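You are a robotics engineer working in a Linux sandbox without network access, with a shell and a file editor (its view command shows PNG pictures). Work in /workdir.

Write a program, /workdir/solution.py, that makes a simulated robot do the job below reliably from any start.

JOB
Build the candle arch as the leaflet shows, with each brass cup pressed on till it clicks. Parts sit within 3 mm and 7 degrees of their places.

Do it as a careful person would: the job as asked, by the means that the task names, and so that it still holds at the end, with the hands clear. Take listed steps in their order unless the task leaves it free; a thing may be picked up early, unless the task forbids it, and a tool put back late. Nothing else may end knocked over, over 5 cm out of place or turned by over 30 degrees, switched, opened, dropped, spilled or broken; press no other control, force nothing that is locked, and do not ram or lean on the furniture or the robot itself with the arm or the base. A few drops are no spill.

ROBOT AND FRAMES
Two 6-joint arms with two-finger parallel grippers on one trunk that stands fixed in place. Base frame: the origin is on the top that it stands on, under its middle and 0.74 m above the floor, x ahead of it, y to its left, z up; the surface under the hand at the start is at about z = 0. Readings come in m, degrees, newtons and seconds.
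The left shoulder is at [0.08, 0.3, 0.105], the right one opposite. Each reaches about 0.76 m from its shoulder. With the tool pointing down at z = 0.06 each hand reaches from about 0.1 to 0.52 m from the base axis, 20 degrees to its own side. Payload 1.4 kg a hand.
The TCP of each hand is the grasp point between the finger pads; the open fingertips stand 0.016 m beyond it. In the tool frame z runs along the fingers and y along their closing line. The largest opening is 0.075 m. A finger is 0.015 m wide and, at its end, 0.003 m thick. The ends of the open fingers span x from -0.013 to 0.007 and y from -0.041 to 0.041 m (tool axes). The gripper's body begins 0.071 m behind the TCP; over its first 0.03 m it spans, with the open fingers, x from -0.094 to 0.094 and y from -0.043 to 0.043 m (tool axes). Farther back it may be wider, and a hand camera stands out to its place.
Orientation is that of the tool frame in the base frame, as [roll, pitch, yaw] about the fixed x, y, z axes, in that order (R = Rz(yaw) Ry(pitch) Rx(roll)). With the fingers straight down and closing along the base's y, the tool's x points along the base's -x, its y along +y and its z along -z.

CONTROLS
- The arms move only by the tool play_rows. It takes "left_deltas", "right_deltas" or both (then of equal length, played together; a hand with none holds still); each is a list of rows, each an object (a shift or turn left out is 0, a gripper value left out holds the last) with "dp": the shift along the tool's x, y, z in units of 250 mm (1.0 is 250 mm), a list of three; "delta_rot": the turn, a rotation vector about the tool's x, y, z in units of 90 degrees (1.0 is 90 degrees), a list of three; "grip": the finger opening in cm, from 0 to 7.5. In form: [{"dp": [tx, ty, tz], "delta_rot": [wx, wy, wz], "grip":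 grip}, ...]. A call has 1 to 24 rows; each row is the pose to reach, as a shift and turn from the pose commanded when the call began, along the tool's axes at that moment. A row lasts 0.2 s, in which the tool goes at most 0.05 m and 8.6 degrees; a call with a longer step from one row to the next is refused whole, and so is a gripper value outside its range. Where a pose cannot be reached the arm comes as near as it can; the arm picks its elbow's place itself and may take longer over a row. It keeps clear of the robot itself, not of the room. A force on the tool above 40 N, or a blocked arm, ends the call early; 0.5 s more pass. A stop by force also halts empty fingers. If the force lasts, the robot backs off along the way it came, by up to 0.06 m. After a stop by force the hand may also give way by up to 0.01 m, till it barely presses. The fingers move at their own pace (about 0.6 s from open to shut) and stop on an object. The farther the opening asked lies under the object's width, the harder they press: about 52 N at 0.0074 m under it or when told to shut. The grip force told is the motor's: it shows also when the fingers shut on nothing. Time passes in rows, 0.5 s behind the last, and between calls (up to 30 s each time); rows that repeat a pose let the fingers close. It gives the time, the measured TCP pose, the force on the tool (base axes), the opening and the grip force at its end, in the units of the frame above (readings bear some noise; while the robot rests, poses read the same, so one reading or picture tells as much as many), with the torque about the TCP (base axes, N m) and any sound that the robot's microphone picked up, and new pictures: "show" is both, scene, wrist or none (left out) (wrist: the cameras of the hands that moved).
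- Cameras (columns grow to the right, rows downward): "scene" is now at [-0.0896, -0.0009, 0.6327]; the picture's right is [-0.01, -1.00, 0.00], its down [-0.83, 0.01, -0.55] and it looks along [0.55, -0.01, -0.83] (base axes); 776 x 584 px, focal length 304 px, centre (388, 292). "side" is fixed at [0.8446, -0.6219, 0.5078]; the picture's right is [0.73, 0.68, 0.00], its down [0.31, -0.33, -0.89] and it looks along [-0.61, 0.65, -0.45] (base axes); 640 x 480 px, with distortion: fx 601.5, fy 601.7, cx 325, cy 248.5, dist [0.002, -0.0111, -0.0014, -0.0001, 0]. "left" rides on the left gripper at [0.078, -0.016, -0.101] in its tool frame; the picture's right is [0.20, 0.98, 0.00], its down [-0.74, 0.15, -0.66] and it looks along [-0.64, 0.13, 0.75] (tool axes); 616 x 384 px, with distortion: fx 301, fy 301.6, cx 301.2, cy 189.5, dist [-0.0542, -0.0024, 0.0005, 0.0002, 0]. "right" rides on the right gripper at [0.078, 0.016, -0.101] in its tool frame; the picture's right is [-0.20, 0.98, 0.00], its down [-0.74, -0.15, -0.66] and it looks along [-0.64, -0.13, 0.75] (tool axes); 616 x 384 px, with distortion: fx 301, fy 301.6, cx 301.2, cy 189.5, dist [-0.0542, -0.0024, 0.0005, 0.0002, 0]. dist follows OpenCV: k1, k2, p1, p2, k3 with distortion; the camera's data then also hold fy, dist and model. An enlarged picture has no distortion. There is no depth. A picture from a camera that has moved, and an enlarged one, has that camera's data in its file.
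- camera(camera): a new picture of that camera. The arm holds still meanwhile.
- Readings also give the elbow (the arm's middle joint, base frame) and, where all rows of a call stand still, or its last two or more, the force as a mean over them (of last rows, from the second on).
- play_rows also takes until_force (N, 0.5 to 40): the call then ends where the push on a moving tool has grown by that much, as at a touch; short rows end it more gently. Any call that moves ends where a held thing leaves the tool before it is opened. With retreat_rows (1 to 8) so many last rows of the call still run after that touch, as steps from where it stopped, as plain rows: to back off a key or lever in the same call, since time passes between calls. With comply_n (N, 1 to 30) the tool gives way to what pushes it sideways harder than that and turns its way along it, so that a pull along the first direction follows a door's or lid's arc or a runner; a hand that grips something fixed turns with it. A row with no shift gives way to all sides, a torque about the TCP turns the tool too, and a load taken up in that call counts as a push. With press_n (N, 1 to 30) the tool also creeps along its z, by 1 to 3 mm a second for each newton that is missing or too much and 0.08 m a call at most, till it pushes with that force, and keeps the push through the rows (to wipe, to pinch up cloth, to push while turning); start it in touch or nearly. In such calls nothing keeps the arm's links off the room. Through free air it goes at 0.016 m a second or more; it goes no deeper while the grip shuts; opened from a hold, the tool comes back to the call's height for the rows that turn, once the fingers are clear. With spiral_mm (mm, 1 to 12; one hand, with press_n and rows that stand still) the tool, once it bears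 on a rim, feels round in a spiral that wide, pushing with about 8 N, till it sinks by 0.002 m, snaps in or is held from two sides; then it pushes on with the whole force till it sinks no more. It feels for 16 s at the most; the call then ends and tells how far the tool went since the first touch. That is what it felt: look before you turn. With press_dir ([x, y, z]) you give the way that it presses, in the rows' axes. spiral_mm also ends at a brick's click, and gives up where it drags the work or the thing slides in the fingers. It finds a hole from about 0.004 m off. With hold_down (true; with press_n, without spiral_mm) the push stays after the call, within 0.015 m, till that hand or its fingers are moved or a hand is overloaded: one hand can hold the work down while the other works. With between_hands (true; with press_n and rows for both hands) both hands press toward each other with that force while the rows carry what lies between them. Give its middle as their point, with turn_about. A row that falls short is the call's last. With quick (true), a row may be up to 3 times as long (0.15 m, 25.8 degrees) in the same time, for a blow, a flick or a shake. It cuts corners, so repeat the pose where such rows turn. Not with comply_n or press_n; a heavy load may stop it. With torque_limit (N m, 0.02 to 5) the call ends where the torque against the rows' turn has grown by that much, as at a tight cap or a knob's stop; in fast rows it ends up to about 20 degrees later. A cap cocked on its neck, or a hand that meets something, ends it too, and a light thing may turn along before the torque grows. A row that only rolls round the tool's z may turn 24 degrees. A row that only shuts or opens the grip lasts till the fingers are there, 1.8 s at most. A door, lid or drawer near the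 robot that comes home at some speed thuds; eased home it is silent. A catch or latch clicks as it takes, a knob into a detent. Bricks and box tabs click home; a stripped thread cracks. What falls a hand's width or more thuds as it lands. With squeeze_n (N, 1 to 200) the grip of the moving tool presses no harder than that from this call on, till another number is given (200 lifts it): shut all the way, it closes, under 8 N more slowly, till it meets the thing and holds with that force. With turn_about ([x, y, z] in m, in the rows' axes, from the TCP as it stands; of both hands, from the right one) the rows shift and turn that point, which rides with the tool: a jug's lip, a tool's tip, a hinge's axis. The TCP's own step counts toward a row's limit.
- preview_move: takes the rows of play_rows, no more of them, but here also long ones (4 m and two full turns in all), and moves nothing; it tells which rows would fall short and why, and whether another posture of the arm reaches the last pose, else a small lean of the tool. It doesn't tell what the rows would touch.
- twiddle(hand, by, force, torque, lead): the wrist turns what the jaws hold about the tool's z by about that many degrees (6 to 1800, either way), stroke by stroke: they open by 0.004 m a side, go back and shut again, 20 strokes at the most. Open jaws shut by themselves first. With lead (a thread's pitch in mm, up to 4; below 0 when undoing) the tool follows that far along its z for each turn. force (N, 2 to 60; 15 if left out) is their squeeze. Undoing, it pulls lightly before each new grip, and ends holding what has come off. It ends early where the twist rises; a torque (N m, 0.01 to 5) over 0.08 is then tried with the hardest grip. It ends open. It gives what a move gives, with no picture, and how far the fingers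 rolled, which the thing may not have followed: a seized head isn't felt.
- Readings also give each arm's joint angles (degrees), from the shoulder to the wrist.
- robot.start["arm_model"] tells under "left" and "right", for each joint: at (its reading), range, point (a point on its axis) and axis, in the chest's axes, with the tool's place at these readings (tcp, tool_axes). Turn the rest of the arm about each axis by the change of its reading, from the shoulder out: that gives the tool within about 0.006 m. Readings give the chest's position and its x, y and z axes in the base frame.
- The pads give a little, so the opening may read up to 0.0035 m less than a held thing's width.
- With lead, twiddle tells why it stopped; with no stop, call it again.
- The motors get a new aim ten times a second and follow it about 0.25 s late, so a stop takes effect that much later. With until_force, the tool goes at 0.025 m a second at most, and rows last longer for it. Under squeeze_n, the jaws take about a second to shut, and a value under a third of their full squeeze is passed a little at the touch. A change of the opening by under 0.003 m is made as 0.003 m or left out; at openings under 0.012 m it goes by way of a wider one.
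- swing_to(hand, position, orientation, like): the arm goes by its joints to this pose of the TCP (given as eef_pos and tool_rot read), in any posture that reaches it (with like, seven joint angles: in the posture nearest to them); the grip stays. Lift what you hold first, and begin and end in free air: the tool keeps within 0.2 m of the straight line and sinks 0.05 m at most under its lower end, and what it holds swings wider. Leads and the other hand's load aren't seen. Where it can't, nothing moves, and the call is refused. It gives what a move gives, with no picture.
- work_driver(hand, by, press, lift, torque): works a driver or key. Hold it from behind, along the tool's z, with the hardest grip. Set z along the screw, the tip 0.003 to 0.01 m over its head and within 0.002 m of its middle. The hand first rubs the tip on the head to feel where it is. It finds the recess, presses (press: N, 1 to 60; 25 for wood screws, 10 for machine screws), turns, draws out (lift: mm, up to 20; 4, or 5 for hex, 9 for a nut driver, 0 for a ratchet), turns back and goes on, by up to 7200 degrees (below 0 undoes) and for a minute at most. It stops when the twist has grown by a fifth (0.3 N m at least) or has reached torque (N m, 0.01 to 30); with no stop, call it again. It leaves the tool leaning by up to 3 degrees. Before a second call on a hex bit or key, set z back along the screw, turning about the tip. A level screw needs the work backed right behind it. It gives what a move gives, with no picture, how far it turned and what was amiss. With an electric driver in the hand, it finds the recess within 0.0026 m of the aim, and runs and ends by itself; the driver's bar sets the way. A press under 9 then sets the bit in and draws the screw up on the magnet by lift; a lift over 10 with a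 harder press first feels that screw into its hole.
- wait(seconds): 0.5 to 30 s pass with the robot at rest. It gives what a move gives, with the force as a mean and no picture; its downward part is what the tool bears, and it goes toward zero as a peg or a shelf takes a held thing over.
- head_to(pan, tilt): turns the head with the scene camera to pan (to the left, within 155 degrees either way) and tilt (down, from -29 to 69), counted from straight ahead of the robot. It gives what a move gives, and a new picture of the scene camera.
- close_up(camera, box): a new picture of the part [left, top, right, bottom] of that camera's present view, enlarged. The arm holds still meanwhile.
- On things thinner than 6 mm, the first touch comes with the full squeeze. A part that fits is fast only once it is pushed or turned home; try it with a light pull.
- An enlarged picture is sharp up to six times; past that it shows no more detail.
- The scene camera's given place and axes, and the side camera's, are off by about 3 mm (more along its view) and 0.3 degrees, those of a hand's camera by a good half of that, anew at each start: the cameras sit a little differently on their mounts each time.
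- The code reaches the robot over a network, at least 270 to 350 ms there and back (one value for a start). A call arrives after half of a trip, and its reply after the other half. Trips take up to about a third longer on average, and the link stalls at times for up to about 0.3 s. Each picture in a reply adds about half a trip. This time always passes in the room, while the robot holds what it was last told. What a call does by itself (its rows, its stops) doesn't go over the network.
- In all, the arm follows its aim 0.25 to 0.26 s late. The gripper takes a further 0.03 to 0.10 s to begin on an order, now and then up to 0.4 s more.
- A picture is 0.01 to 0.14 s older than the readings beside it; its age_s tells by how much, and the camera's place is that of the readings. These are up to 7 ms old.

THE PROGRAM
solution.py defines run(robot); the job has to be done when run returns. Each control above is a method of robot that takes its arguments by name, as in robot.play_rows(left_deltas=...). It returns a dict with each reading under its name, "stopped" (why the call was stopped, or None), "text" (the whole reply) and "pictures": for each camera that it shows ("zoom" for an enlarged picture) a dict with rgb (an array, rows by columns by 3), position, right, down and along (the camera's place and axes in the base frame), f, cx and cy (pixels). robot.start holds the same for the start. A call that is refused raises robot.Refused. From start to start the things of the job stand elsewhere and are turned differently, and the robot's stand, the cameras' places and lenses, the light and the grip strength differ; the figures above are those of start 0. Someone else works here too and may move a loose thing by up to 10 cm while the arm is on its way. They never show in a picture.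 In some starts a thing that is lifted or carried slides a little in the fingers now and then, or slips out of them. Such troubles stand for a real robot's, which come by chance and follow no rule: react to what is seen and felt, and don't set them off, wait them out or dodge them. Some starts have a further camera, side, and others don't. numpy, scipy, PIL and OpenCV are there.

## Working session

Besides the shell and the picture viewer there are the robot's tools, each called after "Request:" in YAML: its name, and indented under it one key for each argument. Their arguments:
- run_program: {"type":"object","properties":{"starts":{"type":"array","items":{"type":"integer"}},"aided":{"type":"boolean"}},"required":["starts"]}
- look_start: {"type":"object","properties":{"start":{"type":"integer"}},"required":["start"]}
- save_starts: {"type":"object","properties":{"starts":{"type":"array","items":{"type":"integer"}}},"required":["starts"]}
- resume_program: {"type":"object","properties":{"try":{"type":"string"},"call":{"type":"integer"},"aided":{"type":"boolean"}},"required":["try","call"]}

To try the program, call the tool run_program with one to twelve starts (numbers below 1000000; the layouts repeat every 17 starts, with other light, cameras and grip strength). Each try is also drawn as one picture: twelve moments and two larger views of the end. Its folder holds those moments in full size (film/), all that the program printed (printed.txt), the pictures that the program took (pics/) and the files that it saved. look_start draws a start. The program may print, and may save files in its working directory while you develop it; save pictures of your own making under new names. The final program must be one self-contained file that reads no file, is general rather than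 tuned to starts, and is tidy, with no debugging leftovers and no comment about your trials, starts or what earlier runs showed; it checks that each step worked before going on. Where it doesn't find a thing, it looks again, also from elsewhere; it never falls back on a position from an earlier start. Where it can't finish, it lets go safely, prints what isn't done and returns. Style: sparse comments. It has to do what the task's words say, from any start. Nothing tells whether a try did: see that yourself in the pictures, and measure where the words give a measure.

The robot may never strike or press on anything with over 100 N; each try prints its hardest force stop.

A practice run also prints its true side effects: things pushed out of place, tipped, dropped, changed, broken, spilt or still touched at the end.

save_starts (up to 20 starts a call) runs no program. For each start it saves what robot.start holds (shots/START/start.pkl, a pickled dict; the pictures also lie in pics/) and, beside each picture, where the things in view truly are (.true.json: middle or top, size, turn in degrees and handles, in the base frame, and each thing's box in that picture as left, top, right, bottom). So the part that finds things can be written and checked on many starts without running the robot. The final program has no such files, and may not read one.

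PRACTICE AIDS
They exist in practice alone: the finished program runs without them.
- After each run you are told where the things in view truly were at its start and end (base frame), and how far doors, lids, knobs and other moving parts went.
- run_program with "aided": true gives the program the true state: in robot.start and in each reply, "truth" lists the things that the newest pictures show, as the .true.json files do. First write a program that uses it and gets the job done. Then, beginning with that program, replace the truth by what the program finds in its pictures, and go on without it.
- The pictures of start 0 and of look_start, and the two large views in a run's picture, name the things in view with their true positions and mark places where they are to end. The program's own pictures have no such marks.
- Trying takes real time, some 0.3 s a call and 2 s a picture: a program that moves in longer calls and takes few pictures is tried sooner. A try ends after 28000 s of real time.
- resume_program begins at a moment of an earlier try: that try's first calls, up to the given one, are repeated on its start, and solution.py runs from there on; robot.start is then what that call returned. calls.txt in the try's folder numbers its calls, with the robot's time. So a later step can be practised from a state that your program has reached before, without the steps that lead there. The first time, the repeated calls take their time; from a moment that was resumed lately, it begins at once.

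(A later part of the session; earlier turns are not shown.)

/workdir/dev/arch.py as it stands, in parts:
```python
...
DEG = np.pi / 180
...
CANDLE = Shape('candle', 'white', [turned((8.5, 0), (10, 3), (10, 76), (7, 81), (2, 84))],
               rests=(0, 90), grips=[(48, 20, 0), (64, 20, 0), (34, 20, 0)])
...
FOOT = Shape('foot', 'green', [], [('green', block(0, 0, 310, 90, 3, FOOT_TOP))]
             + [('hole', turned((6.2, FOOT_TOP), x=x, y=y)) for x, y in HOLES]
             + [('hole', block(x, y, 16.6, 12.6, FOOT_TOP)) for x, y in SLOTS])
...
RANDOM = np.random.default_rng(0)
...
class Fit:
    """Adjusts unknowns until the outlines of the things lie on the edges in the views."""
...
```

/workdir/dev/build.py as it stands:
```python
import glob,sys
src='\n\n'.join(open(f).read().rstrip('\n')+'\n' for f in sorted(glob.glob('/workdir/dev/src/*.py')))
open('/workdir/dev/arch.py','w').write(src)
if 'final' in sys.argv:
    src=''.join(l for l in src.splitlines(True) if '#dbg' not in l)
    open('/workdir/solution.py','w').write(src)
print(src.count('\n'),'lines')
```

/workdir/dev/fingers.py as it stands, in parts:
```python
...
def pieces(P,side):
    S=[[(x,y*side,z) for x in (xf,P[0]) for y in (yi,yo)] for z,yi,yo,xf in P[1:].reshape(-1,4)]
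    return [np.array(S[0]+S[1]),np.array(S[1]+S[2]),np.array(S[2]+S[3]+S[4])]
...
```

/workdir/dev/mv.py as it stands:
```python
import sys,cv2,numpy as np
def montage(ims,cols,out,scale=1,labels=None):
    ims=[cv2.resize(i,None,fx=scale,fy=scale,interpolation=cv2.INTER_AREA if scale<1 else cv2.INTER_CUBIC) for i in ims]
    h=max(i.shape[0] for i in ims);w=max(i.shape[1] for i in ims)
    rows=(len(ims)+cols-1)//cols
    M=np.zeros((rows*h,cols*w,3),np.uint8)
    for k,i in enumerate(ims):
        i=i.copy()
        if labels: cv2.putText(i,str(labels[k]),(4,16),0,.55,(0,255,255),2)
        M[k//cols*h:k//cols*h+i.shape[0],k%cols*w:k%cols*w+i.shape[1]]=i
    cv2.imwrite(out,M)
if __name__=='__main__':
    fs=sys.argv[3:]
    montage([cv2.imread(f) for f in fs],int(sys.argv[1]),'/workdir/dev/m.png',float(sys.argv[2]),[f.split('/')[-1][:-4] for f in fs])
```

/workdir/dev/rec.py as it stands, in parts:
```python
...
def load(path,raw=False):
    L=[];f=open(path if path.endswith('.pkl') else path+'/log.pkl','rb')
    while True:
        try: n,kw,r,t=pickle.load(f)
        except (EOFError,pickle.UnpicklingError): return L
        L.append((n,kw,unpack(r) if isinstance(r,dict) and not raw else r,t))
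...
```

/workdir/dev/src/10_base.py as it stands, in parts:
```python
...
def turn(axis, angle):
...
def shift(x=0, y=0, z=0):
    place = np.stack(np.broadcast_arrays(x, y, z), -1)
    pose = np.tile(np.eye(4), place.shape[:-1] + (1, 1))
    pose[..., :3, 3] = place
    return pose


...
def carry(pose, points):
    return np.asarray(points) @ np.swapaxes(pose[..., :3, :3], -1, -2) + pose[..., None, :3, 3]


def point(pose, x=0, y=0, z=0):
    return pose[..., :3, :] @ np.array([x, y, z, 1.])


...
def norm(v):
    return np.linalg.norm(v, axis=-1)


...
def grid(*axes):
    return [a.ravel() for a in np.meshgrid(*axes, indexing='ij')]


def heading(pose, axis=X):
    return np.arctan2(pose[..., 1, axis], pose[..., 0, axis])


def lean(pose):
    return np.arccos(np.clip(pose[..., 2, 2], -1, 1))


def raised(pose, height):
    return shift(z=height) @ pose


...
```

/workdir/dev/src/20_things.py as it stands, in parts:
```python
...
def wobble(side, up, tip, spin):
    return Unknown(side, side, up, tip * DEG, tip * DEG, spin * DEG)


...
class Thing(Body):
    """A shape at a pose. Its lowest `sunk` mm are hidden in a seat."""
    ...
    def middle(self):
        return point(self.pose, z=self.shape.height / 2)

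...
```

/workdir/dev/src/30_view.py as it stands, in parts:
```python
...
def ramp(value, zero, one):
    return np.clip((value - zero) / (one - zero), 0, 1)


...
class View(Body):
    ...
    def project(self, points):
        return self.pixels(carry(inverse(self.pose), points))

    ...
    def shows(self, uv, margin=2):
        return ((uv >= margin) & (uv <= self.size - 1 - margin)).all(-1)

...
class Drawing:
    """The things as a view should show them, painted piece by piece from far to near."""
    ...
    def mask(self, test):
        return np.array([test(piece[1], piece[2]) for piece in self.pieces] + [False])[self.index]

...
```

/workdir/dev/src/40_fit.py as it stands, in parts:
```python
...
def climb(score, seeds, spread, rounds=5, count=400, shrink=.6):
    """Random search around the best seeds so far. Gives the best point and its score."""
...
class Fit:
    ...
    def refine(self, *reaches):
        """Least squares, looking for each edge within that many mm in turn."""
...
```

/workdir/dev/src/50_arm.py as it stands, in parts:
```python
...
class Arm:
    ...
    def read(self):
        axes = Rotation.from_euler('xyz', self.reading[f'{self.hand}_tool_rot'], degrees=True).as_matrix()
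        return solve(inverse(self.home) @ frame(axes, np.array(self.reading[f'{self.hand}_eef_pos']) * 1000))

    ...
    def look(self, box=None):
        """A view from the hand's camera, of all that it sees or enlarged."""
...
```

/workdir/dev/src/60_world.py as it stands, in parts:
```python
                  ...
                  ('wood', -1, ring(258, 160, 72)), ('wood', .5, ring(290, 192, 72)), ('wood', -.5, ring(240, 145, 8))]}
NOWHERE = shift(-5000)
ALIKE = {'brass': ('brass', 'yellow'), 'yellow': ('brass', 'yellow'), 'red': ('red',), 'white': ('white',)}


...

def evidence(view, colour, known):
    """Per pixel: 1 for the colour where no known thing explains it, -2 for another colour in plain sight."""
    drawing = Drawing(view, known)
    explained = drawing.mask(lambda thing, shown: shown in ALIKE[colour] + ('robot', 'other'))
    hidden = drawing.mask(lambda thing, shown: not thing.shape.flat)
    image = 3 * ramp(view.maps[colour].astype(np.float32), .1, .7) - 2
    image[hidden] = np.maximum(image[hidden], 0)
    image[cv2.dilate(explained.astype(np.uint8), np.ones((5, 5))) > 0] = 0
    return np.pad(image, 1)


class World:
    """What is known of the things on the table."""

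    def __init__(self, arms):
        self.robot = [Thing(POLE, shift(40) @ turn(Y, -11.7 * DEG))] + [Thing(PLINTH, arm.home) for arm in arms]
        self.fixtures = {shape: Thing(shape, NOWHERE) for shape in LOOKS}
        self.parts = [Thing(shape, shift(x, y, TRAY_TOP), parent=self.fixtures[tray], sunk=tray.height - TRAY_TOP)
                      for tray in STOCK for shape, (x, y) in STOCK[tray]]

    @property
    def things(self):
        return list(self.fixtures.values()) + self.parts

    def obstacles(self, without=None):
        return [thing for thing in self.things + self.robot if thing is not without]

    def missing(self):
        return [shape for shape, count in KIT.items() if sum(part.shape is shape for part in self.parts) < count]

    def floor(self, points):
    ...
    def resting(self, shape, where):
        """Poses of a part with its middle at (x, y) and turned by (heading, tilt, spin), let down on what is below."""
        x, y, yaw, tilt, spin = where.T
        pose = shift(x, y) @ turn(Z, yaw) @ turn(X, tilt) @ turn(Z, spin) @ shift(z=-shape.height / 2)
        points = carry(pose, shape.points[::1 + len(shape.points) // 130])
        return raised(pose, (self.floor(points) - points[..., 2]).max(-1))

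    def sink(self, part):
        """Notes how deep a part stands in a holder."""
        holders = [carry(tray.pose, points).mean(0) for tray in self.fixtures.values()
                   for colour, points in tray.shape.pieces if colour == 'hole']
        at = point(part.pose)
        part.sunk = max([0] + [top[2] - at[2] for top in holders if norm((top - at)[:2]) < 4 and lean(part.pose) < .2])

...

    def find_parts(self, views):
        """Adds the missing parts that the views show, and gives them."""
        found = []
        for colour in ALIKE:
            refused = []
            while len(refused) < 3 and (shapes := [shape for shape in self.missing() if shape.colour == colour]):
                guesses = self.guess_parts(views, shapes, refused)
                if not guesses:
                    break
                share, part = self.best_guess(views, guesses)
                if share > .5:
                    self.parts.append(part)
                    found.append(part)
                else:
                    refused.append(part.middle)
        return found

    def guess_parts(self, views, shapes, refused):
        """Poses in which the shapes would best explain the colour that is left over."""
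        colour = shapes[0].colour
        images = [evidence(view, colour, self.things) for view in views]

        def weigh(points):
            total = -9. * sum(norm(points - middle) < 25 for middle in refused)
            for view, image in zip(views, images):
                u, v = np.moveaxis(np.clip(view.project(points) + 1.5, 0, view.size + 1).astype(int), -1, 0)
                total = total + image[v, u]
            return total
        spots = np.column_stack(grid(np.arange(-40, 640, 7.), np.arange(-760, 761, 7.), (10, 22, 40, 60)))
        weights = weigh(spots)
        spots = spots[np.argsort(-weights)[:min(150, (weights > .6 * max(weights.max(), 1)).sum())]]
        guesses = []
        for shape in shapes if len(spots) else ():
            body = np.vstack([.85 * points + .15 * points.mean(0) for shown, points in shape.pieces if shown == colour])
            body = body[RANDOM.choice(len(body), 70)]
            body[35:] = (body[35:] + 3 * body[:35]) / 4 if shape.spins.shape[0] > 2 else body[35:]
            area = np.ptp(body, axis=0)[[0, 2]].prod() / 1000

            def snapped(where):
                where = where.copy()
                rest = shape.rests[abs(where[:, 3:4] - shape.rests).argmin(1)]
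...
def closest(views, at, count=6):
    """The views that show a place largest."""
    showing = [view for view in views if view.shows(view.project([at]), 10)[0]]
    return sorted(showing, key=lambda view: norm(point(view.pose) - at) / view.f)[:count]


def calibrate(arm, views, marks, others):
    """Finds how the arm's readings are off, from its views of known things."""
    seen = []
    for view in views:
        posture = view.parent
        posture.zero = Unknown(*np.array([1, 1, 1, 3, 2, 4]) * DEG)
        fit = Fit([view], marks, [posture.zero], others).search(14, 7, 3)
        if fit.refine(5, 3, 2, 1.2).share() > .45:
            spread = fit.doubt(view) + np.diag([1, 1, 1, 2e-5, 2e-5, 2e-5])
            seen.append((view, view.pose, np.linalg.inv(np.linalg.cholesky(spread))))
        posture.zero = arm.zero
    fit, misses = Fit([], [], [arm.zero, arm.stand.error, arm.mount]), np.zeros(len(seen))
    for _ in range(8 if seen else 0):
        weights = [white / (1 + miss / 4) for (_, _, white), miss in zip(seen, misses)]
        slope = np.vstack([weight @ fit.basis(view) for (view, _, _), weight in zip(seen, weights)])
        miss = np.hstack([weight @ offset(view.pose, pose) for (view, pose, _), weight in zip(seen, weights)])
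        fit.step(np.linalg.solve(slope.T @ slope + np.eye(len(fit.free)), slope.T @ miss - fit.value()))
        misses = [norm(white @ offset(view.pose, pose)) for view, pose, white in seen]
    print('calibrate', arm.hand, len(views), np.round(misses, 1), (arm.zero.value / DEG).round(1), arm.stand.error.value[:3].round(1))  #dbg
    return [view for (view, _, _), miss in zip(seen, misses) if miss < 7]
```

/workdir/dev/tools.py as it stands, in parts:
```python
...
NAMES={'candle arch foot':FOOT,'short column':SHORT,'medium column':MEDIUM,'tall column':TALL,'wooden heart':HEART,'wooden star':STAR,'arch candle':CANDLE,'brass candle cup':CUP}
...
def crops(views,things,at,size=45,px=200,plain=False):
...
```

```bash
cd /workdir && cat > dev/t_parts.py <<'EOF'
from tools import *
import pickle
# show crops around true places of given parts
cases=[(2,(485,252,11)),(6,(471,296,11)),(13,(490,444,11)),(13,(320,460,11)),(10,(405,129,11)),(9,(233,-103,17)),(10,(227,-213,17)),(16,(222,-74,17))]
rows=[]
for s,at in cases:
    W,V,T=pickle.load(open(f'/tmp/wv{s}.pkl','rb'));at=np.array(at,float)
    c=crops(closest(V,at,7),W.things,at,55,220,True);rows+=c+[np.zeros((220,220,3),np.uint8)]*(7-len(c))
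montage(rows,7,'dev/m.png')
EOF
python3 dev/t_parts.py
```

```text
(no output)
```

View /workdir/dev/m.png

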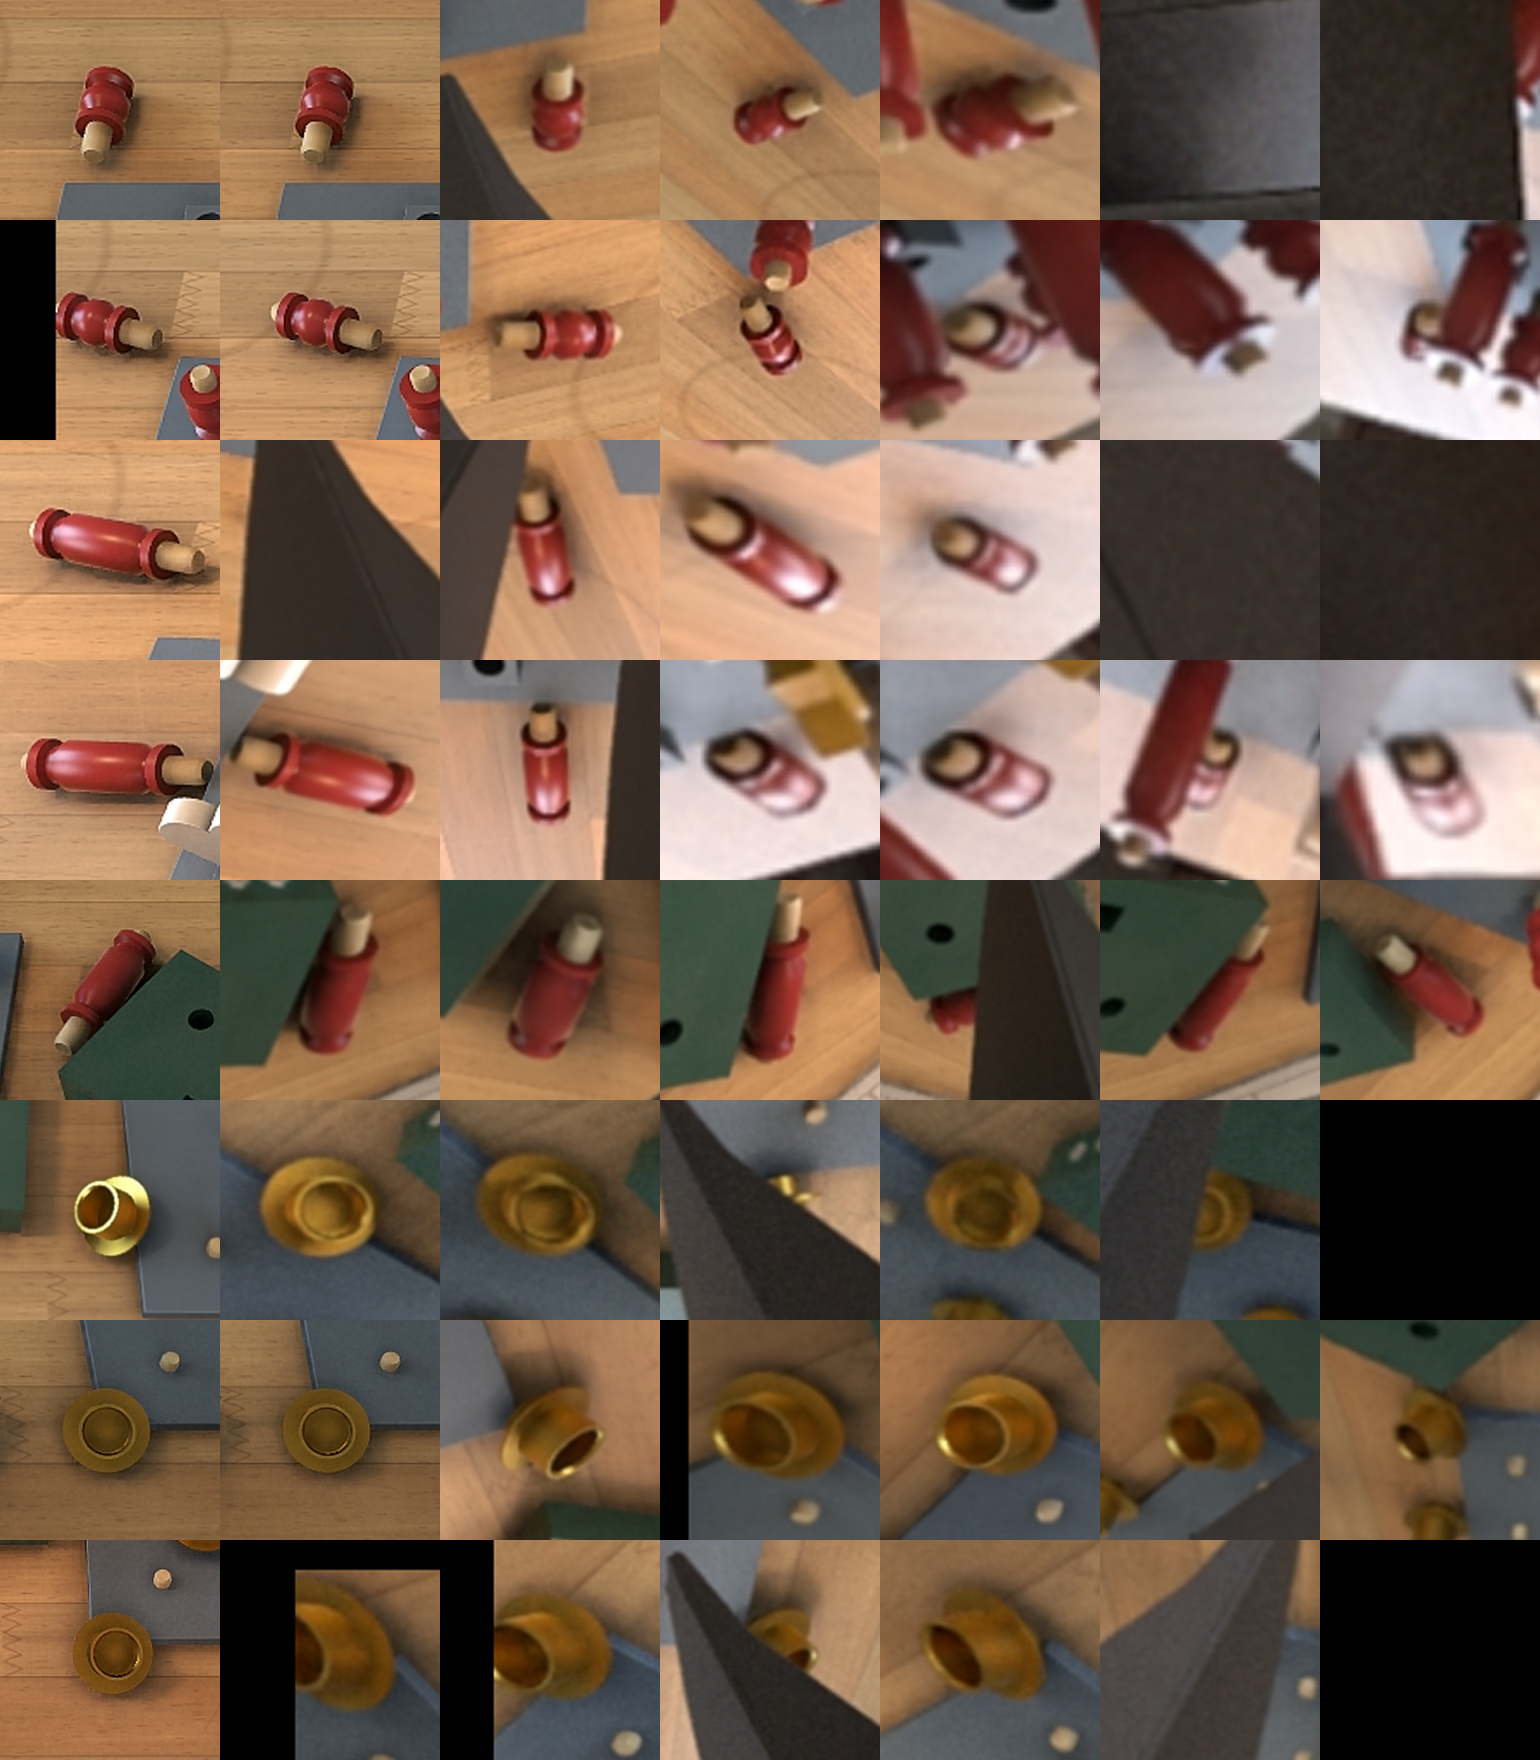

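```bash
cd /workdir && python3 - <<'EOF'
p='dev/src/60_world.py';s=open(p).read()
a=s.index("def evidence(");b=s.index("class World:")
s=s[:a]+'''def evidence(view, colour, known):
    """Per pixel: 1 for the colour where no known thing explains it, -2 for another colour in plain sight."""
    drawing = Drawing(view, known)
    explained = drawing.mask(lambda thing, shown: shown in ALIKE[colour] + ('robot', 'other'))
    unsure = drawing.mask(lambda thing, shown: not thing.shape.flat) | (view.maps['white'] > .4)
    image = 3 * ramp(view.maps[colour].astype(np.float32), .1, .7) - 2
    image[unsure] = np.maximum(image[unsure], 0)
    image[cv2.dilate(explained.astype(np.uint8), np.ones((5, 5))) > 0] = 0
    u, v = np.meshgrid(*map(np.arange, view.size), sparse=True)
    x, y = (u - view.centre[0]) / view.f, (v - view.centre[1]) / view.f
    steep = -(x * view.pose[2, 0] + y * view.pose[2, 1] + view.pose[2, 2]) / np.sqrt(1 + x * x + y * y)
    return np.pad(image * ramp(steep, .35, .55), 1)


def weigh(images, points):
    """The evidence of all views for each point."""
    total = 0
    for view, image in images.items():
        u, v = np.moveaxis(np.clip(view.project(points) + 1.5, 0, view.size + 1).astype(int), -1, 0)
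        total = total + image[v, u]
    return total


def covered(images, part):
    """The evidence within the outline of a part, in square centimetres."""
    return sum(image[1:-1, 1:-1][Drawing(view, [part]).mask(lambda thing, shown: shown == part.shape.colour)].sum()
               * (norm(point(view.pose) - part.middle) / view.f / 10) ** 2 for view, image in images.items())


'''+s[b:]
a=s.index("    def find_parts(");b=s.index("def calibrate(")
s=s[:a]+'''    def find_parts(self, views):
        """Adds the missing parts that the views show. Gives the places that want a closer look."""
        doubtful = []
        for colour in ALIKE:
            spots, refusals = SPOTS, 0
            while refusals < 4 and (shapes := [shape for shape in self.missing() if shape.colour == colour]):
                images = {view: evidence(view, colour, self.things) for view in views}
                weights = weigh(images, spots)
                if weights.max() < .7:
                    break
                best = spots[weights.argmax()]
                blob = spots[(weights > .5 * weights.max()) & (norm(spots - best) < 50)]
                images = {view: images[view] for view in closest(views, best)}
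                share, part = self.best_guess(images, [guess for shape in shapes for guess in self.guesses(images, shape, blob)])
                if share > .47:
                    self.parts.append(part)
                else:
                    spots, refusals = spots[norm((spots - best)[:, :2]) > 40], refusals + 1
                if share < .6 or lean(part.pose) > .15:
                    doubtful.append(part.middle)
        return doubtful

    def guesses(self, images, shape, blob):
        """Poses in which a shape best fills a blob of colour: one for each way to rest, and some leaning."""
        body = [np.vstack([points, (points + np.roll(points, 24, 0)) / 2]) for shown, points in shape.pieces if shown == shape.colour]
        body = np.vstack([.93 * points + .07 * points.mean(0) for points in body])
        body = body[np.linspace(0, len(body) - 1, 71).astype(int)]
        area = np.ptp(body, axis=0)[[0, 2]].prod() / 1000
        for low, high in [(rest, rest) for rest in shape.rests] + [(.2, .8), (.6, 1.9)]:
            def poses(where):
                x, y, yaw, tilt, spin, lift = where.T
                where = np.c_[x, y, yaw, np.clip(tilt, low, high), np.round(spin / np.pi * 2) * np.pi / 2]
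                return raised(self.resting(shape, where), np.clip(lift, 0, 8 * (high > low)))
            seeds = RANDOM.uniform((-15, -15, 0, low, 0, -4), (15, 15, 2 * np.pi, high, 1, 5), (700, 6))
            seeds[:, :2] += blob[RANDOM.choice(len(blob), 700), :2]
            where, value = climb(lambda where: weigh(images, carry(poses(where), body)).mean(1) * area,
                                 seeds, (5, 5, .4, .25, .2, 3), 7, 150, .7)
            yield value, shape, poses(where[None])[0], low == high

    def best_guess(self, images, guesses):
        """Fits the better guesses to the edges, both ways round. Gives the best one's share of edges, and the part."""
        tried, best = [], max(guess[0] for guess in guesses)
        print('  guesses', [(g[1].name, round(float(g[0]), 1), round(lean(g[2]) / DEG)) for g in guesses])  #dbg
        for value, shape, pose, stable in guesses:
            if value < best - .3 * abs(best):
                continue
            poses = [pose]
            if lean(pose) > .3 and (shape.colour == 'red' or shape is CANDLE):
                poses.append(pose @ shift(z=shape.height + (-3 if shape is CANDLE else 9)) @ turn(X, np.pi))
            for pose in poses:
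                part = Thing(shape, pose, wobble(3, .7, 1, 6) if stable else wobble(3, 2.5, 8, 8))
                self.sink(part)
                fit = Fit(list(images), [part], [part.error], self.things).refine(4, 2.5, 1.5, 1)
                share = fit.share() * .75 + fit.share(colour=shape.pieces[0][0]) * .25
                tried.append((share * max(.1, covered(images, part)) * (1 if stable else .92), share, part))
                print('    fit', shape.name, part.middle.round(1), round(lean(part.pose) / DEG), round(heading(part.pose, Z) / DEG), round(fit.share(), 2), round(share, 2), round(covered(images, part), 1), round(tried[-1][0], 2))  #dbg
        return max(tried, key=lambda entry: entry[0])[1:]


def closest(views, at, count=6):
    """The views that show a place largest and from well above."""
    showing = [view for view in views if view.shows(view.project([at]), 10)[0]]
    return sorted(showing, key=lambda view: norm(point(view.pose) - at) ** 2 / (view.pose[2, 3] - at[2]) / view.f)[:count]


'''+s[b:]
s=s.replace("NOWHERE = shift(-5000)\n","NOWHERE = shift(-5000)\nSPOTS = np.column_stack(grid(np.arange(-40, 660, 7.), np.arange(-760, 761, 7.), (10, 22, 40, 60)))\n")
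open(p,'w').write(s)
EOF
cat > dev/t_parts.py <<'EOF'
from tools import *
import pickle,io,contextlib
for s in sys.argv[1:]:
    if s=='v': continue
    W,V,T=pickle.load(open(f'/tmp/wv{s}.pkl','rb'));t0=time.time();n0=len(W.parts)
    with contextlib.redirect_stdout(sys.stdout if 'v' in sys.argv else io.StringIO()): d=W.find_parts(V)
    print('START',s,'missing',[m.name for m in W.missing()],'doubt',np.round(d).tolist(),round(time.time()-t0),'s')
    g=W.fixtures[FOOT].middle-np.array([t for t in T if 'foot' in t['name']][0]['centre'])*1000
    for t in T:
        sh=NAMES.get(t['name'])
        if sh is None: continue
        c=np.array(t['centre'])*1000;P=[p for p in W.things if p.shape is sh]
        if not P: print('   NONE',t);continue
        p=min(P,key=lambda p:norm(p.middle-c));d=p.middle-c-g+(0,0,2*(sh is CANDLE))
        if norm(d)>2.6 or abs(lean(p.pose)/DEG-t['tilt'])>4: print('   ',sh.name,c,t['tilt'],'err',d,round(lean(p.pose)/DEG))
    ims=[]
    for p in W.parts[n0:]:
        if lean(p.pose)>.15: ims+=(crops(closest(V,p.middle,4),W.things,p.middle,55,200)+[np.zeros((200,200,3),np.uint8)]*4)[:4]
    pickle.dump(ims,open(f'/tmp/crops{s}.pkl','wb'))
    w=pickle.load(open(f'dev/world{s}.pkl','rb'));pickle.dump(([(t.shape.name,t.pose,t.sunk) for t in W.things],w[1]),open(f'dev/world{s}.pkl','wb'))
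EOF
python3 dev/build.py; export OMP_NUM_THREADS=1 OPENBLAS_NUM_THREADS=1; (python3 dev/t_parts.py 0 1 2 3 6 7 > /tmp/a.txt & python3 dev/t_parts.py 9 10 11 13 14 16 > /tmp/b.txt; wait; cat /tmp/a.txt /tmp/b.txt | cut -c1-200)
```

```text
1364 lines
START 0 missing ['medium column'] doubt [[324.0, 199.0, 29.0]] 10 s
    medium column [328. 192.  29.] 54 err [38.94 72.71 17.98] 0
START 1 missing ['cup'] doubt [[224.0, -469.0, 23.0]] 10 s
START 2 missing [] doubt [[483.0, 255.0, 11.0]] 11 s
START 3 missing [] doubt [[311.0, -154.0, 19.0], [359.0, -361.0, 22.0]] 10 s
START 6 missing [] doubt [[475.0, 299.0, 10.0]] 10 s
START 7 missing [] doubt [[268.0, -186.0, 17.0], [285.0, 603.0, 10.0]] 11 s
    cup [ 268. -185.   22.] 0 err [ 0.85  0.48 -5.16] 179
START 9 missing ['cup'] doubt [[231.0, -104.0, 14.0], [168.0, -217.0, 18.0]] 10 s
    cup [ 233. -103.   17.] 43 err [ 50.72 -90.5    6.01] 1
START 10 missing [] doubt [[226.0, -210.0, 18.0], [404.0, 132.0, 11.0]] 11 s
    cup [ 227. -213.   17.] 33 err [-1.53  0.29  0.98] 46
START 11 missing [] doubt [] 9 s
START 13 missing [] doubt [[493.0, 442.0, 11.0], [322.0, 458.0, 10.0]] 11 s
    medium column [490. 444.  11.] 90 err [ 3.08  1.24 -0.47] 90
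START 14 missing [] doubt [[236.0, -281.0, 17.0], [484.0, 437.0, 11.0]] 9 s
    cup [ 236. -280.   22.] 0 err [-0.18 -0.51 -5.16] 180
START 16 missing [] doubt [[220.0, -75.0, 17.0], [272.0, 304.0, 11.0]] 10 s
```

```bash
cd /workdir && export OMP_NUM_THREADS=1 OPENBLAS_NUM_THREADS=1; (python3 dev/t_parts.py v 0 1 7 > /tmp/a.txt & python3 dev/t_parts.py v 9 10 13 > /tmp/b.txt; wait; cat /tmp/a.txt /tmp/b.txt | cut -c1-150 | grep -v guesses | grep "START\|cup\| [1-9][0-9] [-0-9]* 0\.")
```

```text
    fit cup [ 341.7 -233.5   22.4] 1 -40 0.76 0.76 42.6 32.28
    fit cup [ 337.3 -232.2   24.6] 48 -21 0.34 0.34 44.5 15.09
    fit cup [ 337.5 -233.5   25.6] 112 175 0.33 0.33 42.5 13.82
    fit cup [ 340.4 -232.9   18.7] 179 140 0.59 0.59 39.3 23.39
    fit cup [ 341.7 -233.4   22.5] 1 -28 0.76 0.76 42.7 30.03
    fit cup [ 341.7 -233.1   20. ] 17 -40 0.6 0.6 49.2 27.17
    fit cup [ 277.8 -190.3   22.1] 1 -50 0.71 0.71 40.1 28.67
    fit cup [ 271.4 -186.8   26.4] 48 -47 0.35 0.35 33.5 11.83
    fit cup [ 274.1 -188.3   25. ] 112 153 0.4 0.4 40.2 16.03
    fit cup [ 274.7 -188.7   21.4] 178 -35 0.48 0.48 27.6 13.3
    fit cup [ 277.6 -190.1   22.4] 1 -40 0.69 0.69 40.7 25.73
    fit cup [ 275.  -189.9   21.9] 22 -13 0.51 0.51 39.5 18.57
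    fit cup [ 337.6 -317.5   22.5] 0 -59 0.77 0.77 39.3 30.27
    fit cup [ 334.6 -314.3   26. ] 47 -53 0.37 0.37 40.3 14.83
    fit cup [ 333.7 -316.5   25.3] 113 173 0.3 0.3 40.8 12.29
    fit cup [ 335.9 -316.4   19.7] 180 -22 0.54 0.54 32.4 17.39
    fit cup [ 337.6 -317.4   22.6] 1 -46 0.75 0.75 39.4 27.37
    fit cup [ 334.3 -314.9   23.9] 36 -36 0.52 0.52 42.3 20.31
    fit cup [ 269.5 -354.2   22.1] 1 -75 0.65 0.65 25.0 16.27
    fit cup [ 265.8 -350.    26.1] 47 -45 0.31 0.31 25.8 7.9
    fit cup [ 266.3 -351.1   25.4] 113 140 0.35 0.35 25.2 8.7
    fit cup [ 266.5 -350.7   24.4] 35 -46 0.47 0.47 27.1 11.81
    fit cup [ 267.6 -350.7   23.7] 31 -58 0.5 0.5 27.8 12.79
    fit cup [ 158.6 -367.2   14.1] 0 92 0.74 0.74 22.2 16.44
    fit cup [ 159.4 -362.3   17.7] 48 -136 0.27 0.27 19.4 5.2
    fit cup [ 157.5 -362.9   17.5] 113 147 0.32 0.32 19.1 6.07
    fit cup [ 157.6 -364.6   13.4] 180 -59 0.39 0.39 18.8 7.26
    fit cup [ 158.9 -362.9   15.7] 32 -135 0.44 0.44 20.8 8.49
    fit cup [ 159.  -362.8   16. ] 34 -138 0.44 0.44 20.5 8.29
    fit medium column [324.1 198.8  28.9] 46 -105 0.46 0.41 57.0 21.3
    fit medium column [321.5 199.6  31.3] 44 -110 0.48 0.42 50.6 19.76
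    fit short column [236.5 221.8  26.6] 63 -87 0.3 0.27 18.2 4.57
    fit short column [397.  481.7  25.6] 47 -135 0.38 0.37 5.9 2.0
    fit short column [396.7 481.3  25.9] 47 -135 0.41 0.39 5.9 2.1
    fit medium column [390.9 471.3  30.2] 45 -112 0.34 0.28 2.5 0.65
    fit medium column [387.2 468.2  32.7] 43 -123 0.36 0.33 2.1 0.64
START 0 missing ['medium column'] doubt [[324.0, 199.0, 29.0]] 11 s
    fit cup [ 327.  -276.5   21.9] 0 44 0.73 0.73 33.9 24.81
    fit cup [ 320.2 -273.5   26.2] 47 -24 0.31 0.31 28.1 8.75
    fit cup [ 324.7 -276.3   24.9] 113 -136 0.3 0.3 30.0 9.02
    fit cup [ 322.6 -273.7   21.5] 180 -94 0.43 0.43 18.7 8.06
    fit cup [ 323.3 -273.6   24.1] 31 -37 0.53 0.53 34.5 16.86
    fit cup [ 323.2 -273.6   24.1] 32 -37 0.49 0.49 34.8 15.64
    fit cup [ 255.5 -264.2   22.1] 1 142 0.69 0.69 34.0 23.35
    fit cup [ 253.8 -261.9   24.7] 48 -65 0.26 0.26 29.5 7.55
    fit cup [ 252.3 -264.9   24.7] 113 -161 0.22 0.22 25.6 5.51
    fit cup [ 254.5 -263.2   20.9] 180 -87 0.4 0.4 27.4 10.85
    fit cup [ 255.5 -264.1   22.2] 0 120 0.67 0.67 33.7 20.64
    fit cup [ 253.6 -261.3   23.3] 27 -56 0.45 0.45 34.0 14.21
    fit cup [ 195.7 -338.1   13.8] 0 71 0.68 0.68 46.0 31.27
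    fit cup [ 197.5 -332.9   16.9] 48 -116 0.36 0.36 42.6 15.42
    fit cup [ 194.7 -334.4   16.9] 113 -177 0.22 0.22 35.6 7.88
    fit cup [ 195.3 -334.9   13.8] 180 -96 0.32 0.32 30.8 9.96
    fit cup [ 195.7 -338.    13.9] 0 -69 0.69 0.69 46.0 29.01
    fit cup [ 197.6 -334.1   15.4] 37 -122 0.39 0.39 46.3 16.58
    fit cup [ 324.9 -453.6   22.3] 1 -57 0.7 0.7 27.8 19.56
    fit cup [ 321.5 -450.    25.1] 48 -48 0.34 0.34 31.6 10.61
    fit cup [ 320.5 -450.5   25.6] 112 164 0.28 0.28 30.1 8.38
    fit cup [ 323.  -453.2   21. ] 180 -54 0.49 0.49 24.7 12.03
    fit cup [ 322.4 -451.3   22.9] 27 -39 0.49 0.49 31.8 14.38
    fit cup [ 323.  -451.2   22.9] 28 -50 0.52 0.52 32.2 15.25
    fit cup [ 225.9 -469.1   21.4] 0 -41 0.2 0.2 13.6 2.74
    fit cup [ 221.5 -472.5   17.7] 48 -29 0.17 0.17 19.9 3.39
    fit cup [ 223.5 -469.4   22.6] 113 -140 0.32 0.32 21.9 7.03
    fit cup [ 223.5 -472.3   20.6] 48 -7 0.22 0.22 21.1 4.31
    fit cup [ 223.4 -470.8   22. ] 72 -29 0.22 0.22 22.5 4.47
    fit short column [366.9 234.9  22.9] 60 -152 0.45 0.37 10.2 3.5
    fit short column [365.8 328.   30.1] 43 -172 0.31 0.28 6.8 1.74
    fit short column [364.7 327.9  30.9] 41 -171 0.31 0.28 7.2 1.88
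START 1 missing ['cup'] doubt [[224.0, -469.0, 23.0]] 10 s
    fit cup [353.  -68.2  22.4] 1 40 0.66 0.66 32.0 21.02
    fit cup [351.8 -68.3  23.5] 48 42 0.31 0.31 33.8 10.37
    fit cup [349.2 -68.   24.9] 113 175 0.38 0.38 35.4 13.61
    fit cup [351.8 -67.9  21.2] 179 -15 0.44 0.44 28.3 12.37
    fit cup [349.9 -66.2  22.6] 38 -32 0.37 0.37 35.2 11.92
    fit cup [351.  -70.6  22.4] 59 46 0.37 0.37 34.8 11.77
    fit cup [ 268.3 -186.7   22.6] 0 -11 0.69 0.69 28.7 19.81
    fit cup [ 264.5 -184.7   26.1] 48 -8 0.28 0.28 25.7 7.26
    fit cup [ 263.3 -185.3   25.6] 112 149 0.29 0.29 26.3 7.6
    fit cup [ 267.9 -186.4   16.8] 180 82 0.71 0.71 30.3 21.64
    fit cup [ 265.2 -185.1   22.4] 36 -26 0.48 0.48 28.4 12.61
    fit cup [ 266.1 -185.8   20.9] 37 -4 0.45 0.45 31.0 12.72
    fit cup [291.1 -83.4  22.3] 1 81 0.73 0.73 37.1 27.06
    fit cup [289.3 -82.9  25.3] 48 14 0.2 0.2 35.5 7.13
    fit cup [287.  -82.   24.9] 113 171 0.32 0.32 37.6 12.19
    fit cup [289.9 -85.3  20.3] 179 94 0.49 0.49 33.8 16.4
    fit cup [291.1 -83.5  22.6] 2 75 0.7 0.7 37.0 24.0
    fit cup [288.1 -81.6  23.5] 31 -28 0.45 0.45 36.2 14.92
    fit cup [ 331.6 -249.6   22.5] 1 -29 0.7 0.7 42.0 29.39
    fit cup [ 328.2 -249.1   25.2] 48 -32 0.24 0.24 44.0 10.73
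    fit cup [ 329.6 -249.7   24.9] 114 -136 0.29 0.29 42.1 12.13
    fit cup [ 330.  -248.8   19.4] 179 169 0.57 0.57 36.5 20.8
    fit cup [ 331.9 -249.6   19.4] 13 -16 0.69 0.69 45.8 29.03
    fit cup [ 331.8 -249.7   19.4] 13 -20 0.67 0.67 46.2 28.49
    fit cup [ 161.1 -183.3   14.4] 0 176 0.74 0.74 42.3 31.15
    fit cup [ 157.4 -178.8   18.1] 48 -54 0.29 0.29 18.3 5.27
    fit cup [ 161.9 -183.3   16.9] 113 172 0.25 0.25 32.2 8.05
    fit cup [ 159.4 -182.1   11.6] 180 -61 0.59 0.59 36.2 21.19
    fit cup [ 161.  -183.3   14.6] 1 -150 0.72 0.72 42.4 28.11
    fit cup [ 159.6 -181.    12.8] 25 -57 0.47 0.47 39.6 16.98
    fit medium column [346.8 331.9  42.2] 28 -142 0.42 0.35 32.1 10.32
    fit short column [403.  445.   34.8] 38 -141 0.44 0.36 15.2 5.04
    fit short column [402.8 444.8  35. ] 37 -142 0.46 0.37 15.0 5.08
    fit medium column [404.1 500.6  45.1] 31 -135 0.49 0.43 11.1 4.41
    fit medium column [404.1 500.6  45.1] 31 -135 0.51 0.44 11.1 4.51
    fit short column [415.8 512.2  30.1] 46 -135 0.34 0.31 11.6 3.32
    fit short column [411.9 509.   32.2] 39 -134 0.35 0.31 13.7 3.96
    fit medium column [407.1 504.2  39.2] 44 -134 0.34 0.29 9.7 2.55
    fit medium column [407.  504.2  39.1] 44 -134 0.34 0.29 9.4 2.54
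    fit medium column [283.6 612.3  10.3] 90 -82 0.71 0.62 28.7 17.83
    fit medium column [284.8 603.2  10.4] 90 98 0.81 0.77 30.9 23.94
    fit medium column [282.  612.3  16.3] 70 -88 0.48 0.43 21.0 8.33
START 7 missing [] doubt [[268.0, -186.0, 17.0], [285.0, 603.0, 10.0]] 11 s
    cup [ 268. -185.   22.] 0 err [ 0.82  0.45 -5.19] 180
    fit cup [ 281.8 -194.3   23. ] 1 -43 0.66 0.66 39.4 25.97
    fit cup [ 277.6 -192.4   25.3] 47 -41 0.29 0.29 40.5 11.82
    fit cup [ 280.  -195.4   24.6] 113 -128 0.27 0.27 32.9 8.96
    fit cup [ 280.5 -194.9   20.4] 179 -65 0.45 0.45 32.1 14.3
    fit cup [ 279.8 -193.    21.7] 36 -30 0.41 0.41 46.1 17.59
    fit cup [ 279.1 -192.9   22.6] 37 -25 0.39 0.39 45.5 16.18
    fit cup [ 232.4 -107.5   14. ] 0 135 0.35 0.35 51.2 17.72
    fit cup [ 231.1 -103.3   17.8] 48 -78 0.19 0.19 43.9 8.5
    fit cup [ 230.4 -102.5   17.2] 113 179 0.14 0.14 46.4 6.33
    fit cup [ 231.1 -104.5   13.6] 180 162 0.36 0.36 51.9 18.55
    fit cup [ 232.9 -102.8   19.3] 44 -9 0.23 0.23 39.5 8.18
    fit cup [ 228.  -100.1   18.2] 103 155 0.33 0.33 49.1 14.77
    fit cup [ 307.2 -339.    21.8] 1 -57 0.69 0.69 24.8 17.18
    fit cup [ 303.4 -333.7   25.9] 47 -54 0.31 0.31 24.3 7.47
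    fit cup [ 303.9 -337.5   25.3] 113 176 0.31 0.31 25.3 7.92
    fit cup [ 304.9 -336.7   21. ] 180 68 0.54 0.54 22.4 12.08
    fit cup [ 304.2 -334.3   25.3] 36 -57 0.46 0.46 25.8 10.91
    fit cup [ 302.6 -336.2   25. ] 37 -28 0.44 0.44 26.4 10.69
    fit cup [ 171.8 -219.    13.6] 0 -82 0.46 0.46 25.3 11.63
    fit cup [ 168.5 -215.9   18.5] 47 -157 0.5 0.5 31.2 15.58
    fit cup [ 170.  -214.6   16.6] 114 -86 0.4 0.4 31.3 12.65
    fit cup [ 167.4 -216.2   13.4] 179 -18 0.55 0.55 30.2 16.59
    fit cup [ 167.9 -217.4   18. ] 28 -177 0.71 0.71 33.5 21.75
    fit cup [ 168.7 -215.4   19.9] 122 6 0.42 0.42 32.8 12.65
    fit cup [ 215.7 -318.6   22.4] 1 -62 0.73 0.73 16.7 12.18
    fit cup [ 214.5 -312.5   25.8] 48 -82 0.33 0.33 18.4 6.06
    fit cup [ 212.1 -315.3   25.3] 113 127 0.31 0.31 17.7 5.49
    fit cup [ 212.7 -315.3   21.3] 180 125 0.53 0.53 14.1 7.45
    fit cup [ 215.  -317.    21.2] 16 -87 0.66 0.66 19.0 11.47
    fit cup [ 214.  -314.9   23.7] 36 -77 0.53 0.53 19.9 9.68
    fit short column [323.5 282.1  26.1] 44 -157 0.33 0.28 19.5 4.96
    fit medium column [312.  274.4  42.3] 39 -147 0.39 0.33 0.0 0.03
    fit medium column [311.7 274.1  42.7] 39 -147 0.41 0.35 -0.9 0.03
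    fit medium column [260.3 481.8  45.4] 27 -126 0.38 0.34 28.6 8.85
    fit medium column [261.7 483.7  42.1] 30 -126 0.32 0.28 26.1 6.65
    fit medium column [409.  481.1  36.1] 31 -136 0.3 0.28 15.8 4.06
    fit short column [352.3 514.6  23.7] 33 -133 0.42 0.36 10.8 3.61
    fit short column [348.  510.8  25.4] 43 -134 0.41 0.32 6.5 1.93
START 9 missing ['cup'] doubt [[231.0, -104.0, 14.0], [168.0, -217.0, 18.0]] 11 s
    cup [ 233. -103.   17.] 43 err [ 50.72 -90.5    6.01] 1
    fit cup [ 229.4 -212.2   12.5] 1 126 0.44 0.44 64.2 28.07
    fit cup [ 225.7 -210.2   18. ] 46 150 0.63 0.63 63.0 39.88
    fit cup [ 222.5 -209.8   17. ] 113 170 0.27 0.27 42.7 11.33
    fit cup [ 226.1 -210.4   14.6] 179 -71 0.45 0.45 63.1 28.31
    fit cup [ 228.3 -211.4   16.3] 24 137 0.64 0.64 66.6 39.1
    fit cup [ 224.2 -210.2   17.9] 97 172 0.31 0.31 54.0 15.26
    fit cup [ 334.8 -244.    22.5] 0 18 0.71 0.71 35.8 25.49
    fit cup [ 330.8 -241.7   25. ] 48 -44 0.33 0.33 38.2 12.42
    fit cup [ 331.2 -244.3   25.4] 113 -175 0.3 0.3 38.5 11.38
    fit cup [ 330.7 -241.9   21.4] 179 -79 0.45 0.45 25.0 11.2
    fit cup [ 334.9 -244.    19.5] 12 -32 0.64 0.64 38.5 22.58
    fit cup [ 331.6 -241.7   23.8] 34 -36 0.47 0.47 42.0 18.22
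    fit cup [ 334.9 -375.1   22.8] 1 -58 0.72 0.72 32.8 23.75
    fit cup [ 330.  -372.7   26. ] 47 -25 0.36 0.36 33.1 11.8
    fit cup [ 332.4 -375.3   24.9] 113 -141 0.28 0.28 30.8 8.77
    fit cup [ 333.2 -374.4   20. ] 180 -81 0.52 0.52 25.7 13.4
    fit cup [ 335.  -375.2   20.3] 12 -41 0.66 0.66 34.5 20.94
    fit cup [ 333.1 -374.2   22. ] 22 -18 0.56 0.56 36.0 18.64
    fit cup [ 217.5 -333.2   14.4] 0 -160 0.69 0.69 38.7 26.68
    fit cup [ 218.6 -331.1   17.3] 48 -142 0.27 0.27 27.3 7.43
    fit cup [ 214.6 -332.8   16.8] 113 -145 0.27 0.27 24.6 6.65
    fit cup [ 218.5 -330.9   13.4] 180 -118 0.39 0.39 26.5 10.48
    fit cup [ 217.5 -333.3   14.7] 2 -172 0.69 0.69 38.9 24.74
    fit cup [ 216.6 -332.9   12.7] 22 -34 0.41 0.41 36.0 13.54
    fit cup [ 165.7 -425.9   13.7] 0 69 0.7 0.7 26.0 18.31
    fit cup [ 162.2 -420.7   17.9] 48 -44 0.32 0.32 18.6 5.94
    fit cup [ 164.3 -421.9   16.7] 113 115 0.36 0.36 23.6 8.6
    fit cup [ 163.2 -422.    13.8] 180 -55 0.41 0.41 19.1 7.9
    fit cup [ 165.7 -425.7   13.9] 0 -99 0.7 0.7 25.9 16.69
    fit cup [ 166.6 -422.2   14.8] 32 -140 0.4 0.4 24.7 9.17
    fit short column [423.6 122.9  10.8] 90 154 0.48 0.38 27.8 10.64
    fit short column [415.3 126.8  10.9] 90 -25 0.53 0.45 23.9 10.84
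    fit short column [414.3 127.1  10.5] 88 154 0.37 0.34 31.7 10.01
    fit short column [405.5 131.3  10.9] 95 -24 0.39 0.35 27.4 8.81
    fit medium column [404.4 131.7  10.9] 90 -25 0.66 0.64 34.9 22.35
    fit medium column [412.9 127.8  10.7] 90 155 0.54 0.46 32.4 15.03
    fit medium column [404.4 131.7  10.9] 90 -25 0.65 0.64 35.2 20.62
    fit medium column [413.  127.8  10.7] 89 155 0.55 0.47 33.1 14.46
    fit short column [416.4 208.9  29.9] 42 -158 0.43 0.36 20.5 6.83
    fit short column [418.1 210.   30.9] 38 -158 0.36 0.3 24.7 6.87
    fit medium column [421.8 211.5  46.4] 22 25 0.38 0.36 16.0 5.38
    fit medium column [421.6 211.4  46.6] 22 25 0.37 0.35 16.1 5.21
    fit medium column [360.7 400.1  44.5] 32 -137 0.39 0.32 14.0 4.16
    fit short column [272.3 424.   25. ] 40 -111 0.32 0.3 6.6 1.82
    fit short column [270.8 420.9  26.1] 36 -107 0.45 0.39 6.2 2.25
START 10 missing [] doubt [[226.0, -210.0, 18.0], [404.0, 132.0, 11.0]] 12 s
    cup [ 227. -213.   17.] 33 err [-1.53  0.29  0.98] 46
    fit cup [ 331.5 -258.4   22.7] 1 -36 0.74 0.74 37.9 28.17
    fit cup [ 327.9 -256.    25.4] 48 -48 0.35 0.35 36.6 12.73
    fit cup [ 327.8 -259.6   25. ] 113 -144 0.28 0.28 32.4 9.18
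    fit cup [ 329.6 -258.6   19.9] 179 165 0.5 0.5 32.2 15.98
    fit cup [ 331.5 -258.3   22.8] 2 -32 0.76 0.76 37.7 26.32
    fit cup [ 329.1 -257.4   23.3] 22 -22 0.52 0.52 39.8 18.91
    fit cup [ 235.1 -232.7   21.7] 0 133 0.68 0.68 43.2 29.49
    fit cup [ 232.8 -231.4   24.3] 49 -27 0.23 0.23 40.6 9.41
    fit cup [ 234.  -232.7   24.8] 114 25 0.26 0.26 39.6 10.2
    fit cup [ 231.9 -230.6   20.4] 179 -149 0.43 0.43 26.7 11.5
    fit cup [ 235.1 -232.7   21.8] 1 116 0.68 0.68 43.4 27.19
    fit cup [ 233.2 -230.5   22.2] 21 -44 0.48 0.48 44.2 19.39
    fit cup [ 235.2 -324.8   22.4] 1 -125 0.73 0.73 56.4 41.07
    fit cup [ 236.  -320.4   24.4] 47 -115 0.32 0.32 43.4 13.85
    fit cup [ 232.8 -326.2   25.1] 113 -173 0.24 0.24 41.3 9.96
    fit cup [ 235.3 -324.8   16.5] 180 -114 0.57 0.57 42.5 24.13
    fit cup [ 235.2 -324.8   22.5] 2 -128 0.74 0.74 56.9 38.85
    fit cup [ 236.3 -325.1   20.8] 24 -41 0.43 0.43 57.3 22.83
    fit cup [ 366.1 -380.    22.6] 1 -56 0.77 0.77 28.6 21.98
    fit cup [ 363.7 -376.    25.3] 47 -68 0.34 0.34 29.9 10.19
    fit cup [ 362.6 -379.3   25.6] 113 -165 0.31 0.31 31.9 9.75
    fit cup [ 364.2 -380.2   20.5] 179 44 0.52 0.52 23.8 12.3
    fit cup [ 366.1 -380.    21.9] 5 -42 0.73 0.73 30.4 20.28
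    fit cup [ 363.7 -376.9   23.9] 32 -52 0.56 0.56 35.2 18.21
    fit cup [ 154.9 -320.4   13.7] 0 61 0.78 0.78 37.1 29.02
    fit cup [ 153.4 -315.1   17.4] 48 -80 0.33 0.33 29.2 9.67
    fit cup [ 152.5 -317.7   16.8] 113 129 0.31 0.31 28.6 8.74
    fit cup [ 152.3 -317.1   13.3] 180 140 0.45 0.45 24.6 11.12
    fit cup [ 154.9 -320.3   13.9] 1 29 0.78 0.78 36.7 26.4
    fit cup [ 154.2 -316.4   15.1] 36 -79 0.46 0.46 33.6 14.24
    fit short column [293.1 160.5  25.8] 34 -158 0.51 0.42 18.8 7.3
    fit medium column [287.1 158.   35.3] 33 -157 0.49 0.4 -2.9 0.04
    fit medium column [287.  158.   35.6] 33 -157 0.47 0.39 -2.9 0.04
    fit short column [393.8 301.7  30.7] 43 -146 0.3 0.29 12.7 3.33
    fit medium column [494.6 450.6  11.1] 89 -104 0.67 0.62 34.2 21.14
    fit medium column [493.  442.   10.5] 90 76 0.71 0.69 36.6 25.18
    fit medium column [476.7 433.9  29. ] 46 -151 0.31 0.28 11.2 2.92
    fit medium column [491.4 451.5  15.4] 74 -116 0.58 0.49 29.4 13.21
    fit medium column [322.3 467.   10.6] 89 -94 0.66 0.59 31.2 18.57
    fit medium column [321.9 457.9  10.3] 90 87 0.77 0.75 34.2 25.74
    fit medium column [312.  449.8  29.2] 49 -118 0.23 0.22 13.6 2.7
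    fit medium column [319.  466.7  16. ] 73 -104 0.54 0.48 26.0 11.39
START 13 missing [] doubt [[493.0, 442.0, 11.0], [322.0, 458.0, 10.0]] 11 s
```

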